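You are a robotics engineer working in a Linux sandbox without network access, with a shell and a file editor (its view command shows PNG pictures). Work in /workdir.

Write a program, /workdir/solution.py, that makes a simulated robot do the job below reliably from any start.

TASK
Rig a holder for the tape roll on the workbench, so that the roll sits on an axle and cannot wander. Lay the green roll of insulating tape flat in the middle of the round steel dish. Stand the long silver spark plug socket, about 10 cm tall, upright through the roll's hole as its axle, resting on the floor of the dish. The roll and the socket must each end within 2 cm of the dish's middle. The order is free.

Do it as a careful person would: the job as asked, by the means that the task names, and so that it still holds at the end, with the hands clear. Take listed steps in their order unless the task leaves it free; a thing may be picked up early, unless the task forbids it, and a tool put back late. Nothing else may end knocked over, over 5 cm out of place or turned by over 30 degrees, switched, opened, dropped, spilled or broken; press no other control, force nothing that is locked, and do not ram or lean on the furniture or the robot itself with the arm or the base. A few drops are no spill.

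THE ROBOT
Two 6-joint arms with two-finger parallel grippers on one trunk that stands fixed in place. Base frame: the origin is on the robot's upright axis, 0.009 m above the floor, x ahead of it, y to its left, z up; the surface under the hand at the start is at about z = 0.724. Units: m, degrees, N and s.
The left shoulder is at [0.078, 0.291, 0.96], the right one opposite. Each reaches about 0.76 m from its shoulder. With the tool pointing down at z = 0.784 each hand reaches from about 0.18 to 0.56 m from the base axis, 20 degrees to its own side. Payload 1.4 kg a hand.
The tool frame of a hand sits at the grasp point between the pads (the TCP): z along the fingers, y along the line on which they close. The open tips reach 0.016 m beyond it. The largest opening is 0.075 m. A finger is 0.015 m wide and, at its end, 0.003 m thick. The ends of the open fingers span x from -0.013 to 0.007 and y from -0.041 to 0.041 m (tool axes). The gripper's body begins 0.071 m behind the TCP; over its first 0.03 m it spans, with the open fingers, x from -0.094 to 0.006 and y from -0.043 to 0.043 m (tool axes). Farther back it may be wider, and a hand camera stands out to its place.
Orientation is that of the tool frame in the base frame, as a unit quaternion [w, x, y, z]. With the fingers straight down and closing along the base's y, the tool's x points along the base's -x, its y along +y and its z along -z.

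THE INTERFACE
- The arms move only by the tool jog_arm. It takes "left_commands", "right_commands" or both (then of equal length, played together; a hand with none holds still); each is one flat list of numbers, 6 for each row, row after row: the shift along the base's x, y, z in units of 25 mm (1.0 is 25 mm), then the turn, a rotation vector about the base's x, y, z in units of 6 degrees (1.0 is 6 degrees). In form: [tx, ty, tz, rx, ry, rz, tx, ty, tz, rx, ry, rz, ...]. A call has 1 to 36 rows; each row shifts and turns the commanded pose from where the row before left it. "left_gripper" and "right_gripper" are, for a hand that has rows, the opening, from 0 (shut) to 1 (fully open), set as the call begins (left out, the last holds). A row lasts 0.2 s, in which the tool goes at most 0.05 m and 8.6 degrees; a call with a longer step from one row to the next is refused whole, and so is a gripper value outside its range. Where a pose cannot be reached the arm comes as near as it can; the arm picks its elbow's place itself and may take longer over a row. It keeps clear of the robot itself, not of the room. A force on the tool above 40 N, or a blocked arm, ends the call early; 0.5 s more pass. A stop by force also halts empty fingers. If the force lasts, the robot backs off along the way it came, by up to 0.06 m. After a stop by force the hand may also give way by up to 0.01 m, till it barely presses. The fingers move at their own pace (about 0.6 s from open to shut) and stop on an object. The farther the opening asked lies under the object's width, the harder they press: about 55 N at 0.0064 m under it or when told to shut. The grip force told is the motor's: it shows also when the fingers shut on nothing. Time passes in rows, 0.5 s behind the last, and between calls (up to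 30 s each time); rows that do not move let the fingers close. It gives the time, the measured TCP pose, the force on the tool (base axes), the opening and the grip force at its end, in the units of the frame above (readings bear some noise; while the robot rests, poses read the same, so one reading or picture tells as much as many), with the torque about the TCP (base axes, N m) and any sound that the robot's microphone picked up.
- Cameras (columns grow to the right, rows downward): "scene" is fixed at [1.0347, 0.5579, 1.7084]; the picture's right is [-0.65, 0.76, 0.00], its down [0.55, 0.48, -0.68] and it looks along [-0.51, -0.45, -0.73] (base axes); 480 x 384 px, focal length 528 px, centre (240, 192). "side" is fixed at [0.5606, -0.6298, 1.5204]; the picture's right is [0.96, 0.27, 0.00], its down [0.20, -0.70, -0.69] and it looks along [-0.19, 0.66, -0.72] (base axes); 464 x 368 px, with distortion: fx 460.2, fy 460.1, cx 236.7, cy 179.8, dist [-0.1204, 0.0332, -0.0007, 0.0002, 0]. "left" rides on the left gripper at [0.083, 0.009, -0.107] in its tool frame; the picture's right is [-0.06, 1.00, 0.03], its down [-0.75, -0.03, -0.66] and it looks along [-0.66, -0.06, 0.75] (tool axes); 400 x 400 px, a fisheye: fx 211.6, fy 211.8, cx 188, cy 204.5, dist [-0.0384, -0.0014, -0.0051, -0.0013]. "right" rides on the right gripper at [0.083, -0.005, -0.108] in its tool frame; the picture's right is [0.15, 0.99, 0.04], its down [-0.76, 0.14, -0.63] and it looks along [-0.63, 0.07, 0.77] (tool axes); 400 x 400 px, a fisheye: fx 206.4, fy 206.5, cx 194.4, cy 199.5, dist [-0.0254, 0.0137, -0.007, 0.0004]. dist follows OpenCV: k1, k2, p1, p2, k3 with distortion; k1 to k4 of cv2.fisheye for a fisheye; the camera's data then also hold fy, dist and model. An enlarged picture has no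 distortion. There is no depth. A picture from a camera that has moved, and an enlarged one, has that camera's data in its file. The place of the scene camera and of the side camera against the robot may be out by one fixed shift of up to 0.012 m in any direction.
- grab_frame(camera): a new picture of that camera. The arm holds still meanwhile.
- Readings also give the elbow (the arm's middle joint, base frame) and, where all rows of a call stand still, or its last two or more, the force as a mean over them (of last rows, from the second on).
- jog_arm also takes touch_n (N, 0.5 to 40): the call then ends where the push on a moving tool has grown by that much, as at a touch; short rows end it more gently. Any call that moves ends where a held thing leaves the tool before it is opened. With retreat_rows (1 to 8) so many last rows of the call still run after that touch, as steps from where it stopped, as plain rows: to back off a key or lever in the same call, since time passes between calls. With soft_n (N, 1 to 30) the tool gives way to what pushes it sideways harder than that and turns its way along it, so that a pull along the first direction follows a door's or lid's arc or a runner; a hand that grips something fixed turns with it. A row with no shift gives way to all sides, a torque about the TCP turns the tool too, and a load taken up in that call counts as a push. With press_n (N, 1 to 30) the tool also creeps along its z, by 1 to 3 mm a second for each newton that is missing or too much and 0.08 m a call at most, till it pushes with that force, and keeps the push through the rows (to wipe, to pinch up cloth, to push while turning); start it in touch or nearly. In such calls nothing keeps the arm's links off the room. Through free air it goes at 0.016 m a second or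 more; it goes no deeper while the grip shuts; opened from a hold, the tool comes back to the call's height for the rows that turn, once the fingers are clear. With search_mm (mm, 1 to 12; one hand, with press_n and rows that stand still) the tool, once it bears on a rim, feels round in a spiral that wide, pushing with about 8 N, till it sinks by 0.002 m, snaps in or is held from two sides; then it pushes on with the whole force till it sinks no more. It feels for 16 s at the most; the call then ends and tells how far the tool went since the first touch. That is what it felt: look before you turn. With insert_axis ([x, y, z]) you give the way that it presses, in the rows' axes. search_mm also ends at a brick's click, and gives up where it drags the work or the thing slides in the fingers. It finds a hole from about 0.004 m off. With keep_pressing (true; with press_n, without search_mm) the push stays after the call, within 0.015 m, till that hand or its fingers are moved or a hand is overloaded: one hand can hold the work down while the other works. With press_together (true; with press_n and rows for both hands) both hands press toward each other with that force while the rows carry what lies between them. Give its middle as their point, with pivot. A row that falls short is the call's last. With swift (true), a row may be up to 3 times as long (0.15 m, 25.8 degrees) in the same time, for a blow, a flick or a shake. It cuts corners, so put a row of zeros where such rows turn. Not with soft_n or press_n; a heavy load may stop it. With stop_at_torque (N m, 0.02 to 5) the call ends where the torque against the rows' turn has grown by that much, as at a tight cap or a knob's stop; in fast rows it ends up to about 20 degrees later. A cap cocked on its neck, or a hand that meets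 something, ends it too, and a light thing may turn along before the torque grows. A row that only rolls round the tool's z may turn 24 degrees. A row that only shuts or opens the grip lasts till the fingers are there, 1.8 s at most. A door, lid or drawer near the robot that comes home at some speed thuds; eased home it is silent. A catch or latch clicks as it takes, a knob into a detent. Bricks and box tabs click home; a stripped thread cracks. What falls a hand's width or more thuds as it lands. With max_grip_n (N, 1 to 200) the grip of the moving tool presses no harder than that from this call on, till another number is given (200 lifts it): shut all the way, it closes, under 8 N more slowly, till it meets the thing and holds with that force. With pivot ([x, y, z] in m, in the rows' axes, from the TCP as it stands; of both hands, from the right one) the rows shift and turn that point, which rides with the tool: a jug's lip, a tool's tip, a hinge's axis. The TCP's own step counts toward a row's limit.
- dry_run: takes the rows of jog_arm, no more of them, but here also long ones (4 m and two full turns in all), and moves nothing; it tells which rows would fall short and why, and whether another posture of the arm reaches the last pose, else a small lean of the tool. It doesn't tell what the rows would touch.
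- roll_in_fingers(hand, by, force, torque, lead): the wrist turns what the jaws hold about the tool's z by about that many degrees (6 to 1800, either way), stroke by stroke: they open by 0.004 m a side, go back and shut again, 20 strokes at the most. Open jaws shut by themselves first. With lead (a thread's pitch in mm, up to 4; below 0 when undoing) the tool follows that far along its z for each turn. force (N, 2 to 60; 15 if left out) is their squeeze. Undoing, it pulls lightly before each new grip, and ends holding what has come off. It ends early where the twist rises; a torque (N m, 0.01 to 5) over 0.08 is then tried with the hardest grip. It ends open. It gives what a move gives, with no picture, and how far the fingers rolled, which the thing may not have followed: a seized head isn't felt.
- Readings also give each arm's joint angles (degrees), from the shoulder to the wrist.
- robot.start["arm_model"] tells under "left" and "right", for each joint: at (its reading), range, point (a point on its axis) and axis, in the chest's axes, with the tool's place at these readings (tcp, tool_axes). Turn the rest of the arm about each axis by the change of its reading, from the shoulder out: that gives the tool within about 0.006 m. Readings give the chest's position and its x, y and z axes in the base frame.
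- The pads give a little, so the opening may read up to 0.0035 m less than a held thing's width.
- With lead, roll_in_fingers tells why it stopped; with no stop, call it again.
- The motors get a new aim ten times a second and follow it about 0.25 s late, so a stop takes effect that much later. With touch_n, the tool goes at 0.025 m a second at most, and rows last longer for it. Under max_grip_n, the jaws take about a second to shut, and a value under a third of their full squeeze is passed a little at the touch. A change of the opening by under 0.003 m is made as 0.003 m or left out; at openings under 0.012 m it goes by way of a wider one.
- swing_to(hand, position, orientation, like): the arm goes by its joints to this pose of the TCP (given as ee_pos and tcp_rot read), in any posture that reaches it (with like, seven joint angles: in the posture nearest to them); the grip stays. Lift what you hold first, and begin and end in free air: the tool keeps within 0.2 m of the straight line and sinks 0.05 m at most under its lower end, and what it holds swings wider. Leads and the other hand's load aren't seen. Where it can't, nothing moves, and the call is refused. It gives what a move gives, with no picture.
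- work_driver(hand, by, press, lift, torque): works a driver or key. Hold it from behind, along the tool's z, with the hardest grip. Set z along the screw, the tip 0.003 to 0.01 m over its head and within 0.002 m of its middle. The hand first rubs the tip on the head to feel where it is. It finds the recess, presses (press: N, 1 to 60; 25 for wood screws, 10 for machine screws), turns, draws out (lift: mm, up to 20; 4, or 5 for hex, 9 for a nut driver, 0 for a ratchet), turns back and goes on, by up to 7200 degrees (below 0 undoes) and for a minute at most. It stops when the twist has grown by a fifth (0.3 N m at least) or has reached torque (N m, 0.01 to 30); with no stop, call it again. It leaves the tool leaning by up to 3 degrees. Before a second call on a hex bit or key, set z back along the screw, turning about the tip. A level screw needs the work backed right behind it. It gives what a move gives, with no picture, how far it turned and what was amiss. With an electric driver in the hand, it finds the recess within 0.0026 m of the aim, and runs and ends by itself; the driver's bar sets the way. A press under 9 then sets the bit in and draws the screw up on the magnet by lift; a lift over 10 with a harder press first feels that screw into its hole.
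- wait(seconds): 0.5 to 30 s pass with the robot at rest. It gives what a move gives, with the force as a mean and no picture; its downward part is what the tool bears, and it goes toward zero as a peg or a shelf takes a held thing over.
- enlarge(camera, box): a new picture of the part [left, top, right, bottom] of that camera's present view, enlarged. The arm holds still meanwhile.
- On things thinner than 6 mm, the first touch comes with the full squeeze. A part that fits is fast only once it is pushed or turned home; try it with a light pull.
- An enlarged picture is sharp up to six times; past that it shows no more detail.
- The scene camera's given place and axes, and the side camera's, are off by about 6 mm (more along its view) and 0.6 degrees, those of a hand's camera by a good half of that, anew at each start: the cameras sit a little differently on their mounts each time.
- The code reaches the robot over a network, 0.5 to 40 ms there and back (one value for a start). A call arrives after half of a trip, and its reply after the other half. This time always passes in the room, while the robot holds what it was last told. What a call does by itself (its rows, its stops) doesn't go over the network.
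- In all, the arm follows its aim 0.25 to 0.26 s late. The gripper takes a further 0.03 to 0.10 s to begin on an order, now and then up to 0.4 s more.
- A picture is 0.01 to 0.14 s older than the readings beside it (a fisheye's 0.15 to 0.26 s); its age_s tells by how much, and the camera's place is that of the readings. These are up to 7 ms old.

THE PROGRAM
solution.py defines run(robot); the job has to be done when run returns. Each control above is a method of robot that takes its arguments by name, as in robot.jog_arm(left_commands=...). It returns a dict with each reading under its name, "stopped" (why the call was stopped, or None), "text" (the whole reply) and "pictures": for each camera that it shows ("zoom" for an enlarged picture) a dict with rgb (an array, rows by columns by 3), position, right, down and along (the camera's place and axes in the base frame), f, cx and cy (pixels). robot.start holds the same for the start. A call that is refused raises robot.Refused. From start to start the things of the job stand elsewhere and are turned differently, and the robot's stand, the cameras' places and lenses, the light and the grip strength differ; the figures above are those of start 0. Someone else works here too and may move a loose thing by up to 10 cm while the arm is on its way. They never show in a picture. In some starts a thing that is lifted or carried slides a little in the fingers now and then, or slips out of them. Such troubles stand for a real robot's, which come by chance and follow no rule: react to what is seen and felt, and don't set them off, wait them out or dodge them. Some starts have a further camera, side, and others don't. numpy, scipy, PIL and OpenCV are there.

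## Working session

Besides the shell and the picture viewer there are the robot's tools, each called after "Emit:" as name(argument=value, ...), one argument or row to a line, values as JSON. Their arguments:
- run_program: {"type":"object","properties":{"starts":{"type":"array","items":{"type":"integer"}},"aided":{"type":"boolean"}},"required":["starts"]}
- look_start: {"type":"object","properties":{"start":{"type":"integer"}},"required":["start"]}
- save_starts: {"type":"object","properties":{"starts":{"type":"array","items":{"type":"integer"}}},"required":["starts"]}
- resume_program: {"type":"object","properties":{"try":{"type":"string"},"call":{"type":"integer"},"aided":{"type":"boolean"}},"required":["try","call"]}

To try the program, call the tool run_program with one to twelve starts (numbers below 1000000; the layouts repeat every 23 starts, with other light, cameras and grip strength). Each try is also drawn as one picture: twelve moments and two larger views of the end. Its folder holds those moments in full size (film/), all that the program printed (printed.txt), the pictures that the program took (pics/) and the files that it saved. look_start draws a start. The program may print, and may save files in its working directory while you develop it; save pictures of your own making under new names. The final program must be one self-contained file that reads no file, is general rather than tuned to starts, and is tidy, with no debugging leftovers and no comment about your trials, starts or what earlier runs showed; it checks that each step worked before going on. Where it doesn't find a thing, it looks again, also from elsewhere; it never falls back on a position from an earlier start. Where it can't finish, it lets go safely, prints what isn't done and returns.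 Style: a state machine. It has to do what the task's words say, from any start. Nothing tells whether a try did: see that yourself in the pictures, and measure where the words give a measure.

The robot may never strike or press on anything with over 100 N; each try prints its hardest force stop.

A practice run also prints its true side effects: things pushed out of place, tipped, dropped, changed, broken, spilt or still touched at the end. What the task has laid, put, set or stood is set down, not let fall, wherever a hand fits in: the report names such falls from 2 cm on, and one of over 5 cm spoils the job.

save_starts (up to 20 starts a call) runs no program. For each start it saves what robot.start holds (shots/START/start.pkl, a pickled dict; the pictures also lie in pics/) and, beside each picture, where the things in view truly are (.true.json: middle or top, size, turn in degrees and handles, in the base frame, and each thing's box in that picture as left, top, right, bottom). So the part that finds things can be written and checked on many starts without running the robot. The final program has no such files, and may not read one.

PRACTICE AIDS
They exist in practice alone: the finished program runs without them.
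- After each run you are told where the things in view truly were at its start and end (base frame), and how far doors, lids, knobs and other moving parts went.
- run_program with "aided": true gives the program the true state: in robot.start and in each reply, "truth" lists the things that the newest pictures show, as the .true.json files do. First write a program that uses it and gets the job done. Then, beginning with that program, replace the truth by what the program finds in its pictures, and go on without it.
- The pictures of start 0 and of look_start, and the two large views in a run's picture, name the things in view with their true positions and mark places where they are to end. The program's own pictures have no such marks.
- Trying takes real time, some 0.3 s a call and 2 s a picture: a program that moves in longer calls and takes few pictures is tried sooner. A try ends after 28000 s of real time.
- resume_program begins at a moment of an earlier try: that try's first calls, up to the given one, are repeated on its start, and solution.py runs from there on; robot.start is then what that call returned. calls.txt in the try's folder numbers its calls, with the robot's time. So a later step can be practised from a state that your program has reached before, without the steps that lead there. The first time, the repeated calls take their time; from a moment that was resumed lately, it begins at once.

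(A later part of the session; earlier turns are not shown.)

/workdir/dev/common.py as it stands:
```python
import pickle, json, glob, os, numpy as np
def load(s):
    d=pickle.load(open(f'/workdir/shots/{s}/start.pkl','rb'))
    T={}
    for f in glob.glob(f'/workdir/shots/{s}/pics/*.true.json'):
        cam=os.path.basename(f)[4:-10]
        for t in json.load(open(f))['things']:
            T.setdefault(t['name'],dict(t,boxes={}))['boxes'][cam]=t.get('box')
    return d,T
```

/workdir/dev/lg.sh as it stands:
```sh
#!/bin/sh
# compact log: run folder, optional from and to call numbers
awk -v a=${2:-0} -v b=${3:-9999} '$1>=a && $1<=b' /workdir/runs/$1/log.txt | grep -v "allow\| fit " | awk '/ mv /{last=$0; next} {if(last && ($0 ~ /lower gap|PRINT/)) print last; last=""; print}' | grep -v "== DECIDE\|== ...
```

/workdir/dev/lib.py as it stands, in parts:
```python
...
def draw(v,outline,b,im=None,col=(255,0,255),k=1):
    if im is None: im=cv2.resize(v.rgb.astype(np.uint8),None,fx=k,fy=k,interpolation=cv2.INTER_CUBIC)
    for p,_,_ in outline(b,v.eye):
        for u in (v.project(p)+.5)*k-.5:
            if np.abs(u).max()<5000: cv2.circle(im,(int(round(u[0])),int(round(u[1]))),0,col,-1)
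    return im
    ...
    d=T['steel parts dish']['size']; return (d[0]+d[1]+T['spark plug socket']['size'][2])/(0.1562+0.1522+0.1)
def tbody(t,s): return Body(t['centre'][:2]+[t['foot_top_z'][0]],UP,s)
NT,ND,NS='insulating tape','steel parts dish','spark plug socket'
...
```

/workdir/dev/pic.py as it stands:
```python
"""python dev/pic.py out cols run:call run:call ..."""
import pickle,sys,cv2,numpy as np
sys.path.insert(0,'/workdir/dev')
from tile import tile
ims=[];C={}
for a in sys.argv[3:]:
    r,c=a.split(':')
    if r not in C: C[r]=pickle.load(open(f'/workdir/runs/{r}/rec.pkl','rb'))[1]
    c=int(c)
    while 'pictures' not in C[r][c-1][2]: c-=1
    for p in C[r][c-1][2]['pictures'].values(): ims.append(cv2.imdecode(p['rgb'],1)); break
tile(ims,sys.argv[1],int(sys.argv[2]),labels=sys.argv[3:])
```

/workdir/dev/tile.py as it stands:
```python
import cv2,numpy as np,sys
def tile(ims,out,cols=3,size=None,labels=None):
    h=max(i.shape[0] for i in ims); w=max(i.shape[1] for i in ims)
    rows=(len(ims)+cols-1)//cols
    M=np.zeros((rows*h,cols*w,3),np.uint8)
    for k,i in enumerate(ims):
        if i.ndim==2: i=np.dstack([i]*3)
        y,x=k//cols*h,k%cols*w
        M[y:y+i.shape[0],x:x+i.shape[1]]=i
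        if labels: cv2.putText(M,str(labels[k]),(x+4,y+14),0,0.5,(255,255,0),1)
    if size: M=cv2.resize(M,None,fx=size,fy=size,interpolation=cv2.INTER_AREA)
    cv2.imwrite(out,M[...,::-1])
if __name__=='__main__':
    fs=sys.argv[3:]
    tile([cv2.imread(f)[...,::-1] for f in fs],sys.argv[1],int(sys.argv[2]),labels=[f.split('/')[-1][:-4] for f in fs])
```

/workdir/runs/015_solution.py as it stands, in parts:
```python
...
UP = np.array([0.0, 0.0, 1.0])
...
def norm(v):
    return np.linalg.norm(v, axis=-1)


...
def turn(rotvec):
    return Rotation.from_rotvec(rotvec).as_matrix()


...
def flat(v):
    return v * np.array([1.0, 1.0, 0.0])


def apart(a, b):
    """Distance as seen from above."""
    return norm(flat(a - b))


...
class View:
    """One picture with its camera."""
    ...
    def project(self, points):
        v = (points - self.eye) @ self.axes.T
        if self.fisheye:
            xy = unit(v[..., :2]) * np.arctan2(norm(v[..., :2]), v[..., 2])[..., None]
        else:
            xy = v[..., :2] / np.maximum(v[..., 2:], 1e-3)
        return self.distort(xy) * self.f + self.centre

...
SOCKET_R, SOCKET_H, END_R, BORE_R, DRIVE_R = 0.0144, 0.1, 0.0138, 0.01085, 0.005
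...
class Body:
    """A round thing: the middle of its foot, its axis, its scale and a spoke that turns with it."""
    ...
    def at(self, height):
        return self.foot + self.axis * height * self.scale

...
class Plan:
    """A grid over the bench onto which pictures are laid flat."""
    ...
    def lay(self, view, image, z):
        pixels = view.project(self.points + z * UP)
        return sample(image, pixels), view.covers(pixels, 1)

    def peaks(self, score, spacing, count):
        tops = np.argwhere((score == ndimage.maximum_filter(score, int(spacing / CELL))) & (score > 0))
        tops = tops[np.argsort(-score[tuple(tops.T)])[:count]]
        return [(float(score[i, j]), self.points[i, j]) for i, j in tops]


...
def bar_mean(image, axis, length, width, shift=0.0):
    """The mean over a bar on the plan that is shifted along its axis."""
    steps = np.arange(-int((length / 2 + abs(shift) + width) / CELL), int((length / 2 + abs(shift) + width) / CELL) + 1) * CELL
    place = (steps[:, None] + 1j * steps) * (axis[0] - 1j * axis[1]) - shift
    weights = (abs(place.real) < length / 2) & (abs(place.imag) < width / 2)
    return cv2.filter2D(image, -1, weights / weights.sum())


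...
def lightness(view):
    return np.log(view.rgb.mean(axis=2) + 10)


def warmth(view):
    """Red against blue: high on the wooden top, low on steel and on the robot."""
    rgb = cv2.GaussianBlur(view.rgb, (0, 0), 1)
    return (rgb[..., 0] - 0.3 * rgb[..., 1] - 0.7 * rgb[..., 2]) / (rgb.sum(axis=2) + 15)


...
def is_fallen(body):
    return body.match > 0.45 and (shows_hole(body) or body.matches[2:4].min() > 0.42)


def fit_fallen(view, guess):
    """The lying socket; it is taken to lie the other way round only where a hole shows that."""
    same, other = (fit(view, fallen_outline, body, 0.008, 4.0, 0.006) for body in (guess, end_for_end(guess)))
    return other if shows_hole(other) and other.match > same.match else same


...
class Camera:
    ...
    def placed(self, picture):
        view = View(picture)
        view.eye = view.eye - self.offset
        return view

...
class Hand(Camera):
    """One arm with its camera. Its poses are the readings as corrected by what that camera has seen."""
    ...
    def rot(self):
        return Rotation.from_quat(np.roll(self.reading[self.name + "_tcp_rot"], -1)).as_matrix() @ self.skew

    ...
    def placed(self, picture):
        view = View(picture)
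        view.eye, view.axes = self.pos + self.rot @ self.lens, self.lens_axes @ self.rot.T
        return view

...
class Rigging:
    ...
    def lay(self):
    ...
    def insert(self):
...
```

View /workdir/runs/016_start18/g.png

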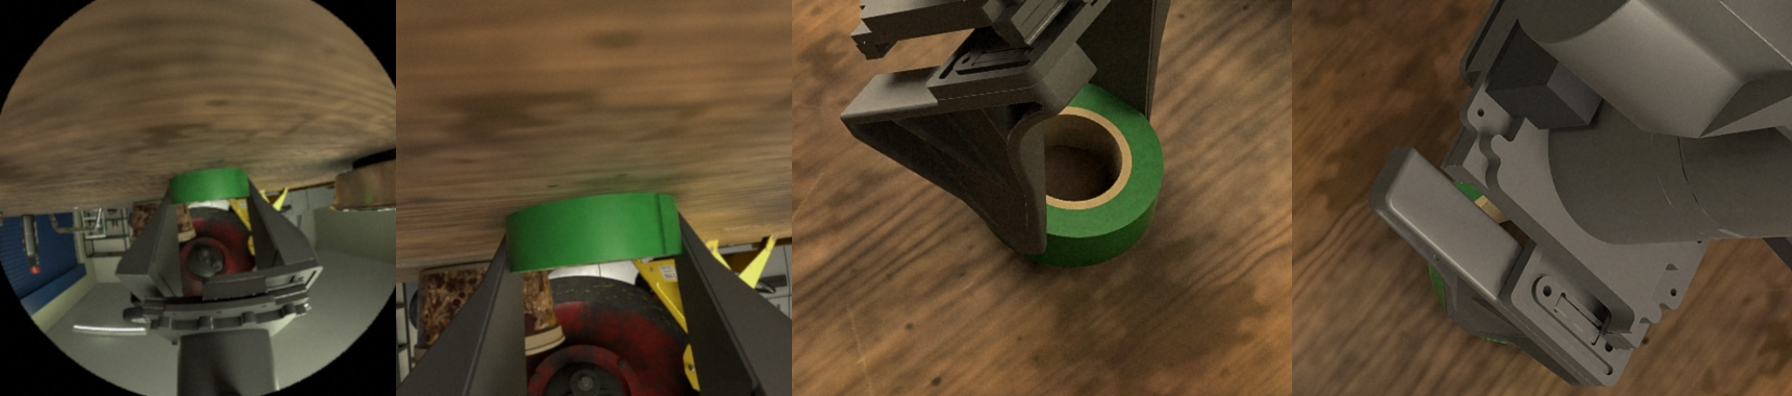

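```bash
cd /workdir && python - <<'E'
import pickle,numpy as np
st,rec=pickle.load(open('/workdir/runs/015_start18/rec.pkl','rb'))
for c in (34,35,36,72,73,74,98,99,100,123,124,125,148,149,150,173,174,175,198,199,200):
    r=rec[c-1][2]; t=[t for t in r['truth'] if 'tape' in t['name']]; h='left' if c>50 else 'right'
    print(c,r['clock'],r[h+'_opening'],r[h+'_finger_force'],r[h+'_ee_pos'],[(x['centre'],x['yaw'],x['tilt']) for x in t],[l for l in r['text'].split('\n') if 'hear' in l or 'sound' in l or 'thud' in l])
E
cat src/[a-y]_*.py > solution.py && cat >> solution.py <<'E'

def run(robot):
    st=robot.start; out=[]
    for i in range(8):
        r=robot.jog_arm(left_commands=[0,0,.3,0,0,0]*2)
        p=robot.grab_frame(camera='left')
        t=[t for t in p['truth'] if 'tape' in t['name']]
        print(r['left_ee_pos'],r['left_opening'],r['left_finger_force'],r['stopped'],[(x['centre'],x['tilt']) for x in t])
        out.append(cv2.resize(p['pictures']['left']['rgb'][140:260,150:270,::-1],None,fx=2,fy=2))
    cv2.imwrite('g.png',cv2.hconcat(out))
E
```

```text
34 30.0 0.0585 30.9 [0.6528, -0.0997, 0.7641] [([0.656, -0.101, 0.741], -167.0, 0)] []
35 31.9 0.0585 27.0 [0.6509, -0.1004, 0.8925] [([0.654, -0.102, 0.856], -167.0, 1)] []
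36 34.0 0.0568 30.0 [0.5998, 0.0181, 0.9021] [([0.61, 0.015, 0.866], -169.0, 1)] []
72 70.9 0.057 30.6 [0.6055, 0.01, 0.7607] [([0.613, 0.017, 0.741], -169.0, 0)] []
73 73.7 0.0073 0.0 [0.6059, 0.0114, 0.8795] [([0.613, 0.017, 0.74], -168.0, 0)] []
74 76.0 0.0748 0.0 [0.6055, 0.0119, 0.8791] [([0.613, 0.017, 0.74], -168.0, 0)] []
98 97.1 0.0571 26.5 [0.6074, 0.0148, 0.7595] [([0.614, 0.019, 0.741], -168.0, 0)] []
99 99.6 0.0122 0.0 [0.6088, 0.0154, 0.8701] [([0.613, 0.027, 0.74], -167.0, 0)] []
100 102.0 0.0746 0.0 [0.6088, 0.0155, 0.8702] [([0.613, 0.027, 0.74], -167.0, 0)] []
123 122.5 0.057 30.8 [0.6068, 0.0244, 0.7599] [([0.613, 0.028, 0.74], -168.0, 0)] []
124 124.8 0.0313 0.1 [0.6056, 0.0248, 0.8885] [([0.616, 0.027, 0.74], -167.0, 0)] []
125 126.9 0.075 0.0 [0.606, 0.0256, 0.8883] [([0.616, 0.027, 0.74], -167.0, 0)] []
148 147.6 0.057 30.3 [0.6101, 0.024, 0.7601] [([0.617, 0.029, 0.74], -167.0, 0)] []
149 150.3 0.0167 0.2 [0.6102, 0.0238, 0.8945] [([0.611, 0.033, 0.74], -173.0, 0)] ['heard: thud']
150 152.6 0.0745 0.1 [0.611, 0.0248, 0.8942] [([0.611, 0.033, 0.74], -173.0, 0)] []
173 172.7 0.058 30.7 [0.6037, 0.0279, 0.7589] [([0.611, 0.033, 0.741], -173.0, 0)] []
174 175.0 0.0168 0.1 [0.6035, 0.0296, 0.868] [([0.611, 0.037, 0.74], -169.0, 0)] []
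175 177.3 0.075 0.1 [0.6036, 0.0298, 0.8681] [([0.611, 0.037, 0.74], -169.0, 0)] []
198 197.7 0.058 31.2 [0.6078, 0.0302, 0.7656] [([0.611, 0.038, 0.74], -168.0, 0)] []
199 199.6 0.058 30.5 [0.6003, 0.0346, 0.8845] [([0.603, 0.042, 0.858], -168.0, 2)] []
200 201.4 0.058 31.1 [0.6837, 0.1722, 0.9004] [([0.685, 0.174, 0.877], -154.0, 0)] []
```

Emit:
resume_program(
  try="015_start18",
  call=72,
  aided=true,
)

```text
start 18: the program ran to its end; ended at 78 s after 16 calls; force stops 0; side effects: insulating tape is still touched; picture: runs/017_start18/film.png
truly, at the start (base frame, m): insulating tape middle [0.656, -0.102, 0.74], turned -167.0 degrees; steel parts dish middle [0.695, 0.172, 0.752], turned 93.0 degrees; spark plug socket middle [0.467, 0.03, 0.777], turned 85.0 degrees; extension bar middle [0.346, -0.448, 0.741], turned -127.0 degrees; funnel middle [0.318, -0.631, 0.793], turned -152.0 degrees; ratchet middle [0.308, -0.355, 0.746], turned -130.0 degrees; socket middle [0.43, -0.362, 0.745], turned -111.0 degrees; lid middle [0.492, -0.72, 0.938], turned -88.0 degrees; new spark plug middle [0.192, -0.582, 0.743], turned -69.0 degrees; spark plug carton middle [0.2, -0.579, 0.739], turned -159.0 degrees; spare jack stand release lever middle [0.248, -0.746, 0.899], turned to -0.0 degrees (shut 0.0, open 48.0); motor oil bottle middle [0.492, -0.72, 0.838], turned -88.0 degrees; spare jack stand post middle [0.261, -0.783, 0.925], slid to -0.0 (shut 0.0, open 0.127); spare jack stand middle [0.262, -0.784, 0.849], turned -127.0 degrees; new air filter middle [0.165, -0.673, 0.741], turned -150.0 degrees; wire brush middle [0.107, -0.56, 0.752], turned -152.0 degrees
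truly, at the end (base frame, m): insulating tape middle [0.608, 0.019, 0.824], turned -169.0 degrees; steel parts dish middle [0.695, 0.172, 0.752], turned 93.0 degrees; spark plug socket middle [0.467, 0.03, 0.777], turned 85.0 degrees; extension bar middle [0.346, -0.448, 0.741], turned -127.0 degrees; ratchet middle [0.308, -0.355, 0.746], turned -130.0 degrees; new spark plug middle [0.192, -0.582, 0.743], turned -69.0 degrees; funnel middle [0.318, -0.631, 0.793], turned -152.0 degrees; spark plug carton middle [0.2, -0.579, 0.739], turned -159.0 degrees; spare jack stand release lever middle [0.248, -0.746, 0.899], turned to -0.0 degrees (shut 0.0, open 48.0); socket middle [0.43, -0.362, 0.745], turned -111.0 degrees; spare jack stand post middle [0.261, -0.783, 0.925], slid to -0.0 (shut 0.0, open 0.127); wire brush middle [0.107, -0.56, 0.752], turned -152.0 degrees; plastic tub middle [0.776, -0.243, 0.776], turned 153.0 degrees; lid middle [0.492, -0.72, 0.938], turned -88.0 degrees; new air filter middle [0.165, -0.673, 0.741], turned -150.0 degrees; spare jack stand middle [0.262, -0.784, 0.849], turned -127.0 degrees
truly, parts that move: spare jack stand release lever turns from 0 (shut) to 48 (open) degrees: -0 at the start, -0 to -0 on the way, -0 at the end; spare jack stand post slides from 0 (shut) to 127 (open) mm: -0 at the start, -0 to -0 on the way, -0 at the end
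[0.6049, 0.0096, 0.7625] 0.057 30.5 None [([0.612, 0.017, 0.741], 0)]
[0.6037, 0.0107, 0.7763] 0.0568 28.6 None [([0.611, 0.017, 0.74], 0)]
[0.6031, 0.0113, 0.7899] 0.0564 27.6 None [([0.61, 0.018, 0.755], 0)]
[0.6007, 0.0128, 0.8002] 0.0564 27.6 None [([0.607, 0.019, 0.764], 1)]
[0.6004, 0.0132, 0.8144] 0.0564 28.1 None [([0.607, 0.019, 0.779], 1)]
[0.601, 0.0128, 0.8304] 0.0564 27.3 None [([0.608, 0.019, 0.795], 1)]
[0.6013, 0.0128, 0.845] 0.0564 27.3 None [([0.608, 0.019, 0.809], 1)]
[0.6014, 0.0128, 0.8599] 0.0564 27.8 None [([0.608, 0.019, 0.824], 1)]
```

View /workdir/runs/017_start18/g.png

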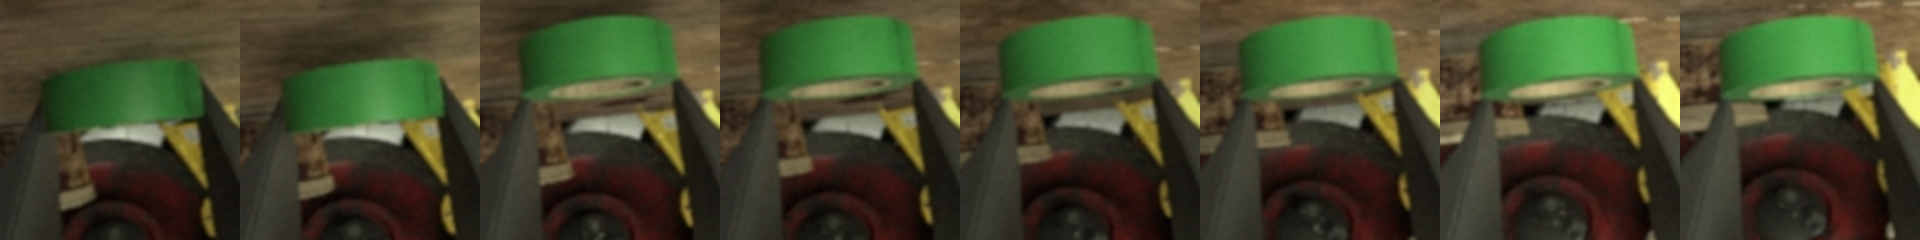

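```bash
cd /workdir && for s in 9 16 18 19 20; do echo "#$s"; grep "does not find\|not where\|other way" runs/015_start$s/log.txt | awk '{printf "%s ",$1}'; echo; n=$(grep "does not find" runs/015_start$s/log.txt | head -1 | awk '{print $1}'); awk -v n=$n '$1>=n-9 && $1<=n' runs/015_start$s/log.txt | grep "job\| mv \|correct" | tail -n 3 | cut -c1-130;  awk -v n=$n '$1==n' runs/015_start$s/log.txt | grep " fit" | sort -k4,4r | head -n 2| cut -c1-170; done; dev/lg.sh 015_start14 85 140 | cut -c1-160
```

```text
#9
167 178 189 200 211 222 233 
160  job 1.23 socket right (array([0.538, 0.041, 0.775]), array([0., 0., 1.]))
161       mv l [0.274 0.48  1.024] lean 20 [ 2.5  1.5 -3.5] [ 0.3  0.4 -0.4] [-1.8, -2.0, -3.5] 0.0751
162       mv r [ 0.336 -0.124  0.934] lean 24 [-35.9 -23.6  -2. ] [-0.7  0.5 -0.2] [-1.0, -3.9, -1.1] 0.0751
167     fit fallen 0.36 [0.79 0.07 0.16 0.31] at [ 0.331 -0.066  0.789] moved [-18.  10.  -0.] [-14.5 -54.8]
167     fit fallen 0.35 [0.06 0.79 0.26 0.16] at [ 0.306 -0.161  0.779] moved [-18.  10. -10.] [14.8 55.2]
#16
100 115 128 139 150 161 170 181 
 93  job 2.62 socket right (array([ 0.446, -0.071,  0.752]), array([-0.71,  0.71,  0.  ]))
 94       mv l [0.274 0.48  0.983] lean 20 [0.3 0.  1.2] [ 0.3 -0.  -0. ] [2.5, 0.8, 0.9] 0.075
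 95       mv r [0.428 0.073 0.893] lean 28 [ 0.7 -1.6 -1.9] [ 0.1 -0.   0.1] [-4.7, -4.8, -2.0] 0.0745
100     fit fallen 0.45 [0.11 0.49 0.24 0.36 0.71 0.84 0.9  0.78] at [0.404 0.034 0.74 ] moved [  3.  -0. -13.] [29.3 49.2]
100     fit fallen 0.35 [0.48 0.1  0.39 0.52 0.1  0.93 0.   0.76 0.3  0.17] at [0.454 0.117 0.737] moved [ -1.   6. -15.] [-29.6 -49.1]
#18
270 281 329 341 
275  job 2.71 socket right (array([0.501, 0.072, 0.745]), array([-0.71, -0.71,  0.  ]))
276       mv r [ 0.45  -0.036  0.885] lean 12 [ 6.  -9.2 -2. ] [ 0.2  0.5 -0.8] [0.3, -0.2, 0.8] 0.0748
281     fit fallen 0.39 [0.74 0.17 0.19 0.35 0.87 0.   0.08 0.53] at [ 0.417 -0.06   0.738] moved [ 2.  6. -6.] [39.  41.6]
281     fit fallen 0.35 [0.1  0.72 0.34 0.45 0.44 0.02 0.03 0.6  0.05 0.09] at [0.483 0.008 0.728] moved [ -2.  13. -16.] [-40.6 -40.4]
#19
178 190 202 214 226 238 250 262 274 
172  job 0.67 socket right (array([ 0.563, -0.06 ,  0.786]), array([0., 0., 1.]))
173       mv r [ 0.525 -0.183  0.945] lean 40 [ 5.8 -3.8  1.8] [-0.2 -3.1 -0.8] [-5.2, 0.0, -1.0] 0.075
178     fit fallen 0.47 [0.64 0.31 0.26 0.65] at [ 0.522 -0.152  0.784] moved [ -1. -19. -16.] [  1.9 -57.3]
178     fit fallen 0.46 [0.27 0.6  0.73 0.29] at [ 0.525 -0.252  0.79 ] moved [ -1. -19. -10.] [-1.8 57. ]
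#20
97 108 119 
 90  job 1.29 socket right (array([ 0.342, -0.016,  0.744]), array([0., 0., 1.]))
 91       mv l [0.275 0.48  0.989] lean 20 [-1.4 -1.5  0.9] [-0.6 -0.3  0. ] [4.1, 0.8, 1.0] 0.075
 92       mv r [0.448 0.008 0.898] lean 35 [-2.6  0.3 -0.1] [-0.1  0.1  0.1] [-4.7, -3.4, -1.2] 0.075
 97     fit fallen 0.37 [0.15 0.21 0.44 0.19 0.79 0.62 0.79 0.87 0.62 0.76] at [0.477 0.082 0.756] moved [-4.  4. -1.] [-25.8 -51.1]
 97     fit fallen 0.32 [0.71 0.07 0.45 0.19 0.14 0.59 0.   0.02] at [ 0.434 -0.008  0.759] moved [-2. -2.  2.] [25.6 50.7]
 91  things {'tape roll': array([0.566, 0.175, 0.718]), 'dish': array([0.562, 0.177, 0.706]), 'socket': (array([0.486, 0.014, 0.719]), array([0.18, 0.98, 0.  ])
 92  job 3.02 socket left (array([ 0.548, -0.087,  0.719]), array([-0.71,  0.71,  0.  ]))
 92 == PICK i[0.556, 0.165, 0.727]t0 s[0.552, 0.167, 0.724]t0 s[0.485, 0.05, 0.716]t90
 97   correct socket offset [-13.  -10.6  -2.1] skew [-2.2 -0.1  2.2]
103   correct socket offset [-11.5  -6.7  -1.4] skew [-1.9  0.4  2.7]
110       mv l [0.499 0.083 0.724] lean 28 [ 0.7 -0.1  0.1] [-0.2 -0.1 -0. ] [-6.2, 0.9, 4.4] 0.0749
110   lower gap -0.9 i[0.556, 0.165, 0.727]t0 s[0.552, 0.167, 0.724]t0 s[0.485, 0.05, 0.716]t90
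111   grip 0.0263
112 == SET_ASIDE i[0.556, 0.165, 0.727]t0 s[0.552, 0.167, 0.724]t0 s[0.478, 0.057, 0.838]t88
121       mv l [ 0.499 -0.034  0.718] lean 28 [ 4.3 -2.1  6.6] [-0.5 -0.7  0. ] [-8.5, 6.0, 2.6] 0.0263
121   lower gap 20.5 i[0.556, 0.165, 0.727]t0 s[0.552, 0.167, 0.724]t0 s[0.511, -0.062, 0.717]t91
122   grip 0.075
124 == SURVEY i[0.556, 0.165, 0.727]t0 s[0.552, 0.167, 0.724]t0 s[0.512, -0.062, 0.716]t90
127  things {'tape roll': array([0.566, 0.175, 0.718]), 'dish': array([0.562, 0.177, 0.706]), 'socket': (array([ 0.552, -0.086,  0.719]), array([-0.68,  0.73,  
128  job 1.03 socket right (array([0.536, 0.014, 0.706]), array([0., 0., 1.]))
128 == PICK i[0.556, 0.165, 0.727]t0 s[0.552, 0.167, 0.724]t0 s[0.512, -0.062, 0.716]t90
135   correct socket offset [-8.3 18.2  4.3] skew [-0.3 -2.   0.5]
```

```bash
cd /workdir && dev/lg.sh 015_start14 140 178 | cut -c1-160; python dev/pic.py dev/t.png 5 015_start9:164 015_start16:97 015_start18:278 015_start19:175 015_start20:94 015_start9:167 015_start16:100 015_start18:281 015_start19:178 015_start20:97
```

```text
141   correct socket offset [-13.6  15.1   1.2] skew [-0.4 -1.1  0.7]
149       mv r [ 0.505 -0.034  0.724] lean 28 [-0.2 -0.4  4.8] [-0.5  0.1 -0. ] [-1.1, 1.0, 5.7] 0.0747
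149   lower gap 3.8 i[0.556, 0.165, 0.727]t0 s[0.552, 0.167, 0.724]t0 s[0.512, -0.062, 0.716]t90
150   grip 0.026
151 == SET_ASIDE i[0.556, 0.165, 0.727]t0 s[0.552, 0.167, 0.724]t0 s[0.516, -0.058, 0.843]t89
159       mv r [0.529 0.006 0.795] lean 62 [3.1 3.1 6.3] [ 0.8 -0.8  0.1] [-4.3, -2.8, 5.3] 0.026
159   lower gap 45.2 i[0.556, 0.165, 0.727]t0 s[0.552, 0.167, 0.724]t0 s[0.531, 0.015, 0.75]t5
159 PRINT SET_ASIDE: the socket has come to rest too high
161 == SURVEY i[0.556, 0.165, 0.727]t0 s[0.552, 0.167, 0.724]t0 s[0.518, -0.059, 0.842]t91
163  things {'tape roll': array([0.566, 0.175, 0.718]), 'dish': array([0.562, 0.177, 0.706]), 'socket': (array([ 0.552, -0.086,  0.719]), array([-0.68,  0.73,  
163 == SET_ASIDE i[0.556, 0.165, 0.727]t0 s[0.552, 0.167, 0.724]t0 s[0.517, -0.058, 0.842]t91
172       mv r [0.529 0.006 0.794] lean 62 [2.7 2.7 6.8] [ 0.8 -1.2  0. ] [-2.2, -2.1, 5.6] 0.026
172   lower gap 45.0 i[0.556, 0.165, 0.727]t0 s[0.552, 0.167, 0.724]t0 s[0.531, 0.013, 0.75]t5
172 PRINT SET_ASIDE: the socket has come to rest too high
174 == SURVEY i[0.556, 0.165, 0.727]t0 s[0.552, 0.167, 0.724]t0 s[0.515, -0.056, 0.845]t91
176  things {'tape roll': array([0.566, 0.175, 0.718]), 'dish': array([0.562, 0.177, 0.706]), 'socket': (array([ 0.552, -0.086,  0.719]), array([-0.68,  0.73,  
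176 == SET_ASIDE i[0.556, 0.165, 0.727]t0 s[0.552, 0.167, 0.724]t0 s[0.515, -0.056, 0.845]t91
```

View /workdir/dev/t.png

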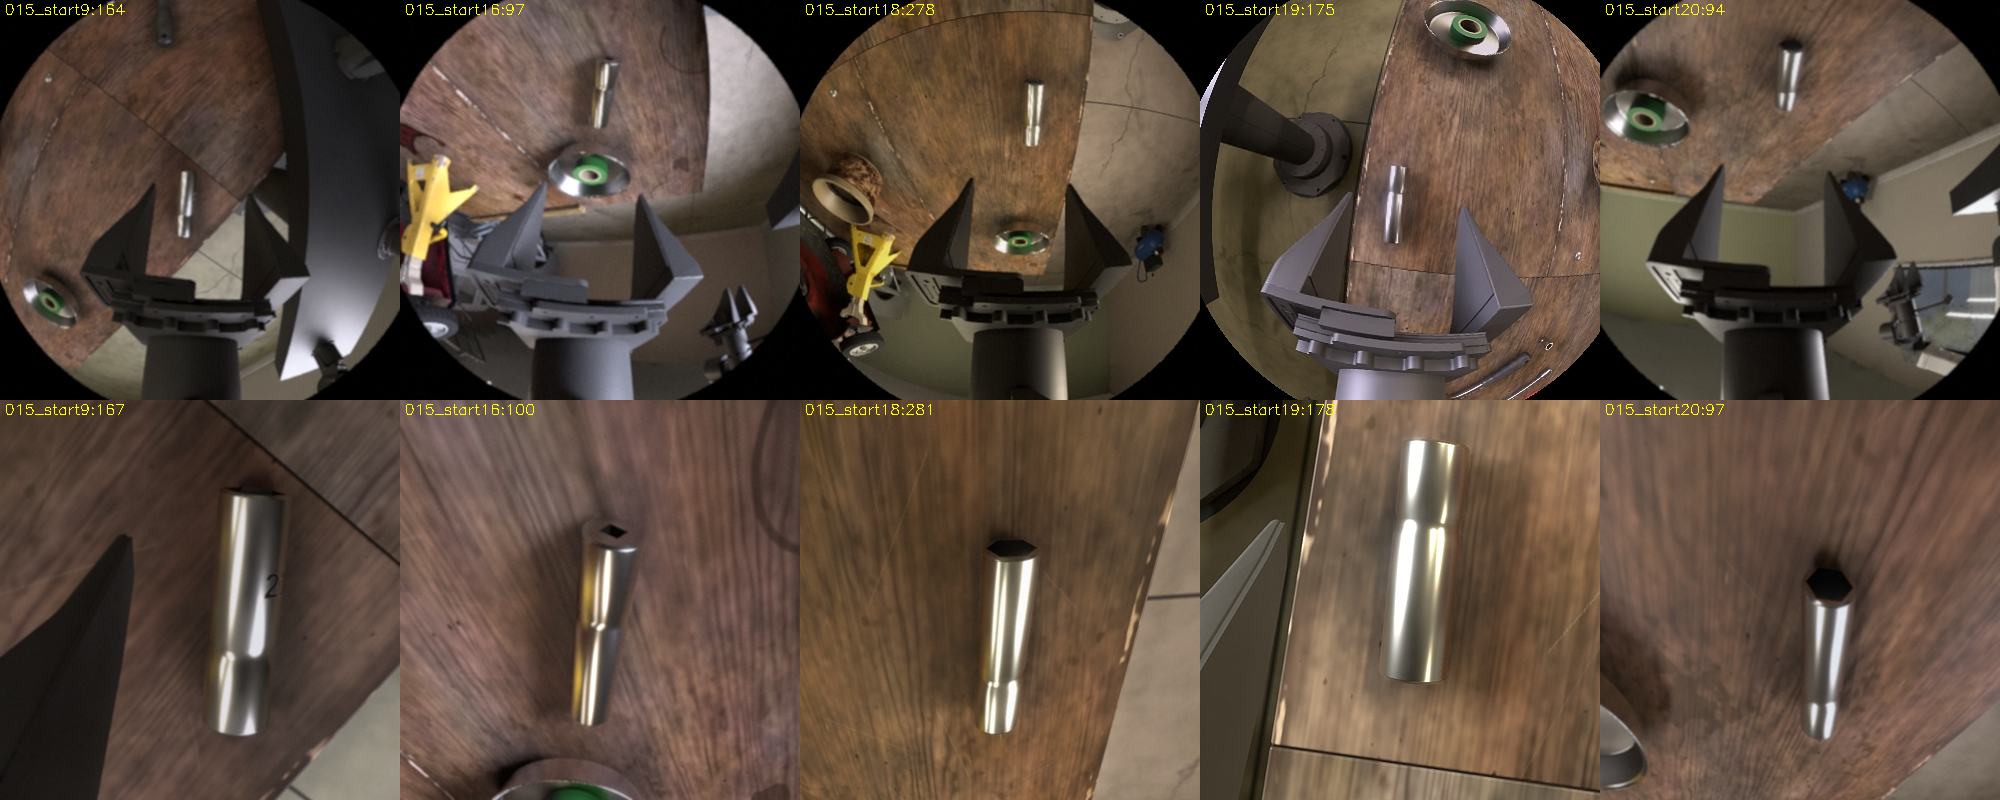

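```bash
cd /workdir && cat > dev/ld.py <<'E'
"""load a run: views with the corrections and beliefs that the log tells"""
import sys; sys.path.insert(0,'/workdir/dev')
from lib import *
import pickle,re
from numpy import array
def load(run):
    st,rec=pickle.load(open(f'/workdir/runs/{run}/rec.pkl','rb'))
    class R: start=st
    H={n:Hand(R,n) for n in('left','right')}
    ev=[];hand=None
    for l in open(f'/workdir/runs/{run}/log.txt'):
        w=l.split()
        if len(w)<2 or not w[0].isdigit(): continue
        if w[1]=='job': hand='left' if ' left ' in l else 'right'
        if w[1]=='things': m=re.match(r'.*?things (\{.*\}) (\S+)',l); ev.append((int(w[0]),'t',eval(m[1]),eval(m[2])))
        if w[1]=='correct': m=re.findall(r'\[(.*?)\]',l); ev.append((int(w[0]),'c',hand,*[np.array(x.split(),float) for x in m[:2]]))
    out={};things={};scale=None;cal=set();T={}
    for i,(n,k,r) in enumerate(rec,1):
        while ev and ev[0][0]<i:
            e=ev.pop(0)
            if e[1]=='t': scale=e[3]; things={a:Body(*b,scale) if isinstance(b,tuple) else Body(b,UP,scale) for a,b in e[2].items()}
            else: H[e[2]].offset=e[3]/1000; H[e[2]].skew=turn(np.radians(e[4])); cal.add(e[2])
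        for t in r.get('truth',[]): T[t['name']]=t
        if n in('jog_arm','wait'):
            for h in H.values(): h.reading=r
        if n in('grab_frame','enlarge'):
            p=list(r['pictures'].values())[0]; p['rgb']=cv2.imdecode(p['rgb'],1); c=k['camera']
            out[i]=dict(what=n,cam=c,view=H[c].placed(p) if c in H else View(p),things=things,scale=scale,cal=c in cal,truth=dict(T),pose=(H[c].pos,H[c].rot) if c in H else None)
    return out
E
cat > dev/l4.py <<'E'
from ld import *
D=[]
for run in ['015_start%d'%s for s in(9,14,16,18,19,20)]+['014_start%d'%s for s in(9,14,15,16)]:
    L=load(run); seen=[]
    for i,l in L.items():
        s=l['things'].get('socket')
        if l['pose'] and s and not s.upright and l['what']=='enlarge':
            v=l['view']; off=norm(v.project(s.at(.05))-200)
            if off<30 and not any(norm(v.eye-e)<.02 for e in seen): seen.append(v.eye); l['name']=run[1:3]+'_'+run[9:]+f':{i}'; D.append(l)
pickle.dump([(l['name'],l['view'].picture,l['view'].eye,l['view'].axes,l['things']['socket'].foot,l['things']['socket'].axis,l['scale'],l['cal']) for l in D],open('/workdir/dev/lying.pkl','wb'))
print(len(D))
E
python dev/l4.py
cat > dev/l5.py <<'E'
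from ld import *
def streak(view,known,reach=0.04):
    middle=known.at(SOCKET_H/2); plan=Plan(middle[:2],(0.13,0.13))
    shine,seen=plan.lay(view,lightness(view)-4*warmth(view),middle[2]+0.7*SOCKET_R*known.scale)
    shine=seen*np.clip(shine-np.median(shine[seen]),0,1).astype(np.float32)
    L=SOCKET_H*known.scale; W=2*SOCKET_R*known.scale
    inner=bar_mean(shine,known.axis,L,W); outer=bar_mean(shine,known.axis,L+0.02,W+0.02)
    score=(inner+.3*bar_mean(shine,known.axis,L,W/2)-outer)*(apart(plan.points,middle)<reach)
    s,p=plan.peaks(score,0.05,1)[0]
    return s,Body(known.foot+flat(p-middle),known.axis,known.scale)
ims=[];lab=[]
for n,p,eye,axes,f,ax,sc,cal in pickle.load(open('/workdir/dev/lying.pkl','rb')):
    v=View(p); v.eye,v.axes=eye,axes; g=Body(f,ax,sc)
    s,b=streak(v,g); e=fit_fallen(v,b)
    im=draw(v,shaft_outline,b,col=(0,255,0)); draw(v,fallen_outline,e,im)
    ims.append(im[40:360,100:300]); lab.append(n[1:]+'c'*cal+f' {s:.2f} {e.match:.2f}'+'+'*bool(is_fallen(e)))
tile(ims,'/workdir/dev/t.png',10,labels=lab)
E
python dev/l5.py
```

```text
6
```

```bash
cd /workdir && sed -i 's/if off<30 and/if off<110 and/' dev/l4.py && python dev/l4.py && python - <<'E'
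p='/workdir/dev/l5.py'; s=open(p).read()
s=s.replace("ims.append(im[40:360,100:300])","c=np.clip(v.project(b.at(.05)).astype(int),[100,160],[300,240]); ims.append(im[c[1]-160:c[1]+160,c[0]-100:c[0]+100])")
open(p,'w').write(s)
E
python dev/l5.py
```

```text
28
```

View /workdir/dev/t.png

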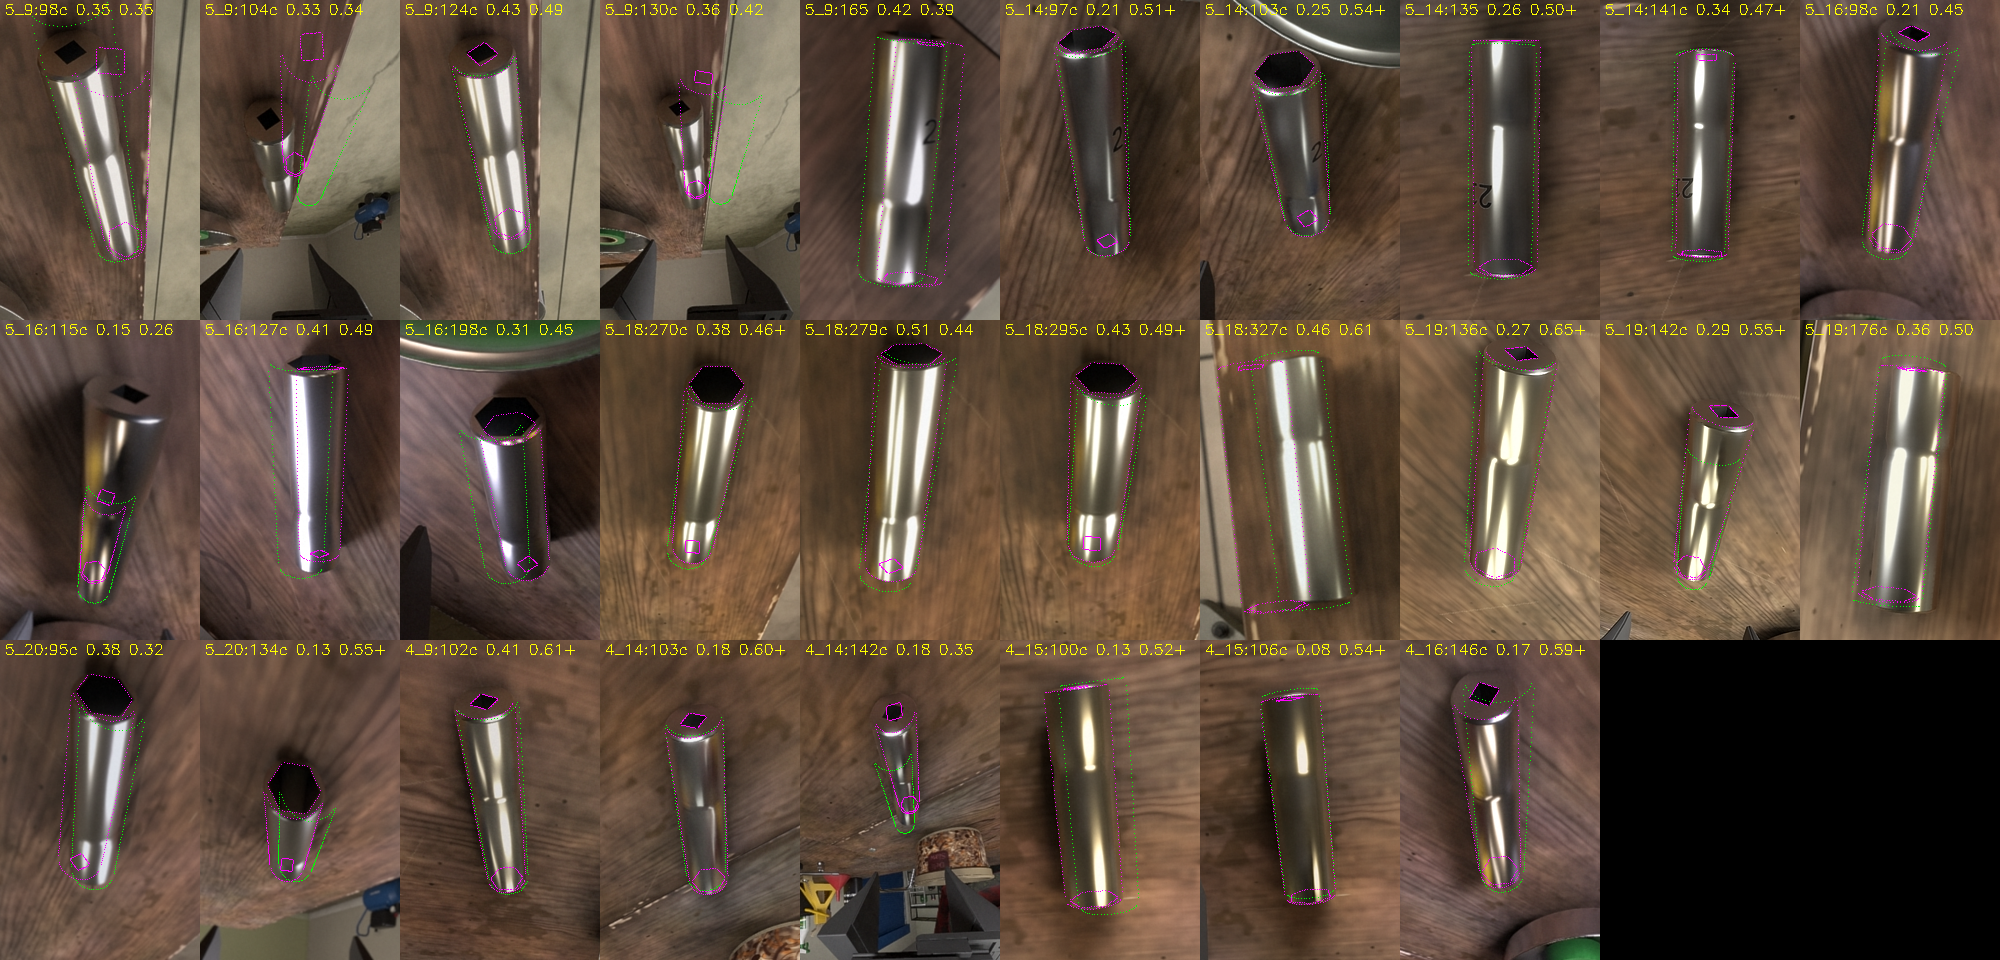

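```bash
cd /workdir && cat > dev/w1.py <<'E'
from ld import *
import glob
X=[];Y=[];G=[]
for f in sorted(glob.glob('/workdir/runs/01[1245]_*/log.txt')):
    st,rec=pickle.load(open(f.replace('log.txt','rec.pkl'),'rb')); T={t['name']:t for t in st['truth']}; shift=None
    for l in open(f):
        w=l.split()
        if len(w)<2: continue
        if w[1]=='job': hand='left' if ' left ' in l else 'right'
        if w[1]=='things' and shift is None: shift=eval(re.match(r'.*?things (\{.*\})',l)[1])['dish']-np.r_[T[ND]['centre'][:2],T[ND]['foot_top_z'][0]]
        if w[1]=='correct' and w[2] in('tape','dish'):
            off,sk=[np.array(x.split(),float) for x in re.findall(r'\[(.*?)\]',l)[:2]]; i=int(w[0])-1
            while rec[i][0] not in('wait','jog_arm'): i-=1
            R=Rotation.from_quat(np.roll(rec[i][2][hand+'_tcp_rot'],-1)).as_matrix()
            X.append(-R@(turn(np.radians(sk))-np.eye(3))); Y.append(off/1000+shift); G.append(f+hand)
X=np.array(X);Y=np.array(Y);G=np.array(G)
w=np.array([1/np.sum(G==g) for g in G])**.5
lev=np.linalg.lstsq((X*w[:,None,None]).reshape(-1,3),(Y*w[:,None]).ravel(),rcond=None)[0]; print(lev,len(set(G)))
for L in(np.zeros(3),lev):
    r=Y-X@L; print('rms',np.sqrt((r**2*w[:,None]**2).sum(0)/(w**2).sum())*1000,'within',np.mean([r[G==g].std(0) for g in set(G)],0)*1000)
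E
python dev/w1.py
```

```text
[-0.1125 -0.0229  0.1066] 30
rms [4.6456 5.7201 8.8214] within [2.0235 2.343  1.5049]
rms [4.585  5.9239 3.2224] within [1.8618 2.3006 1.7004]
```

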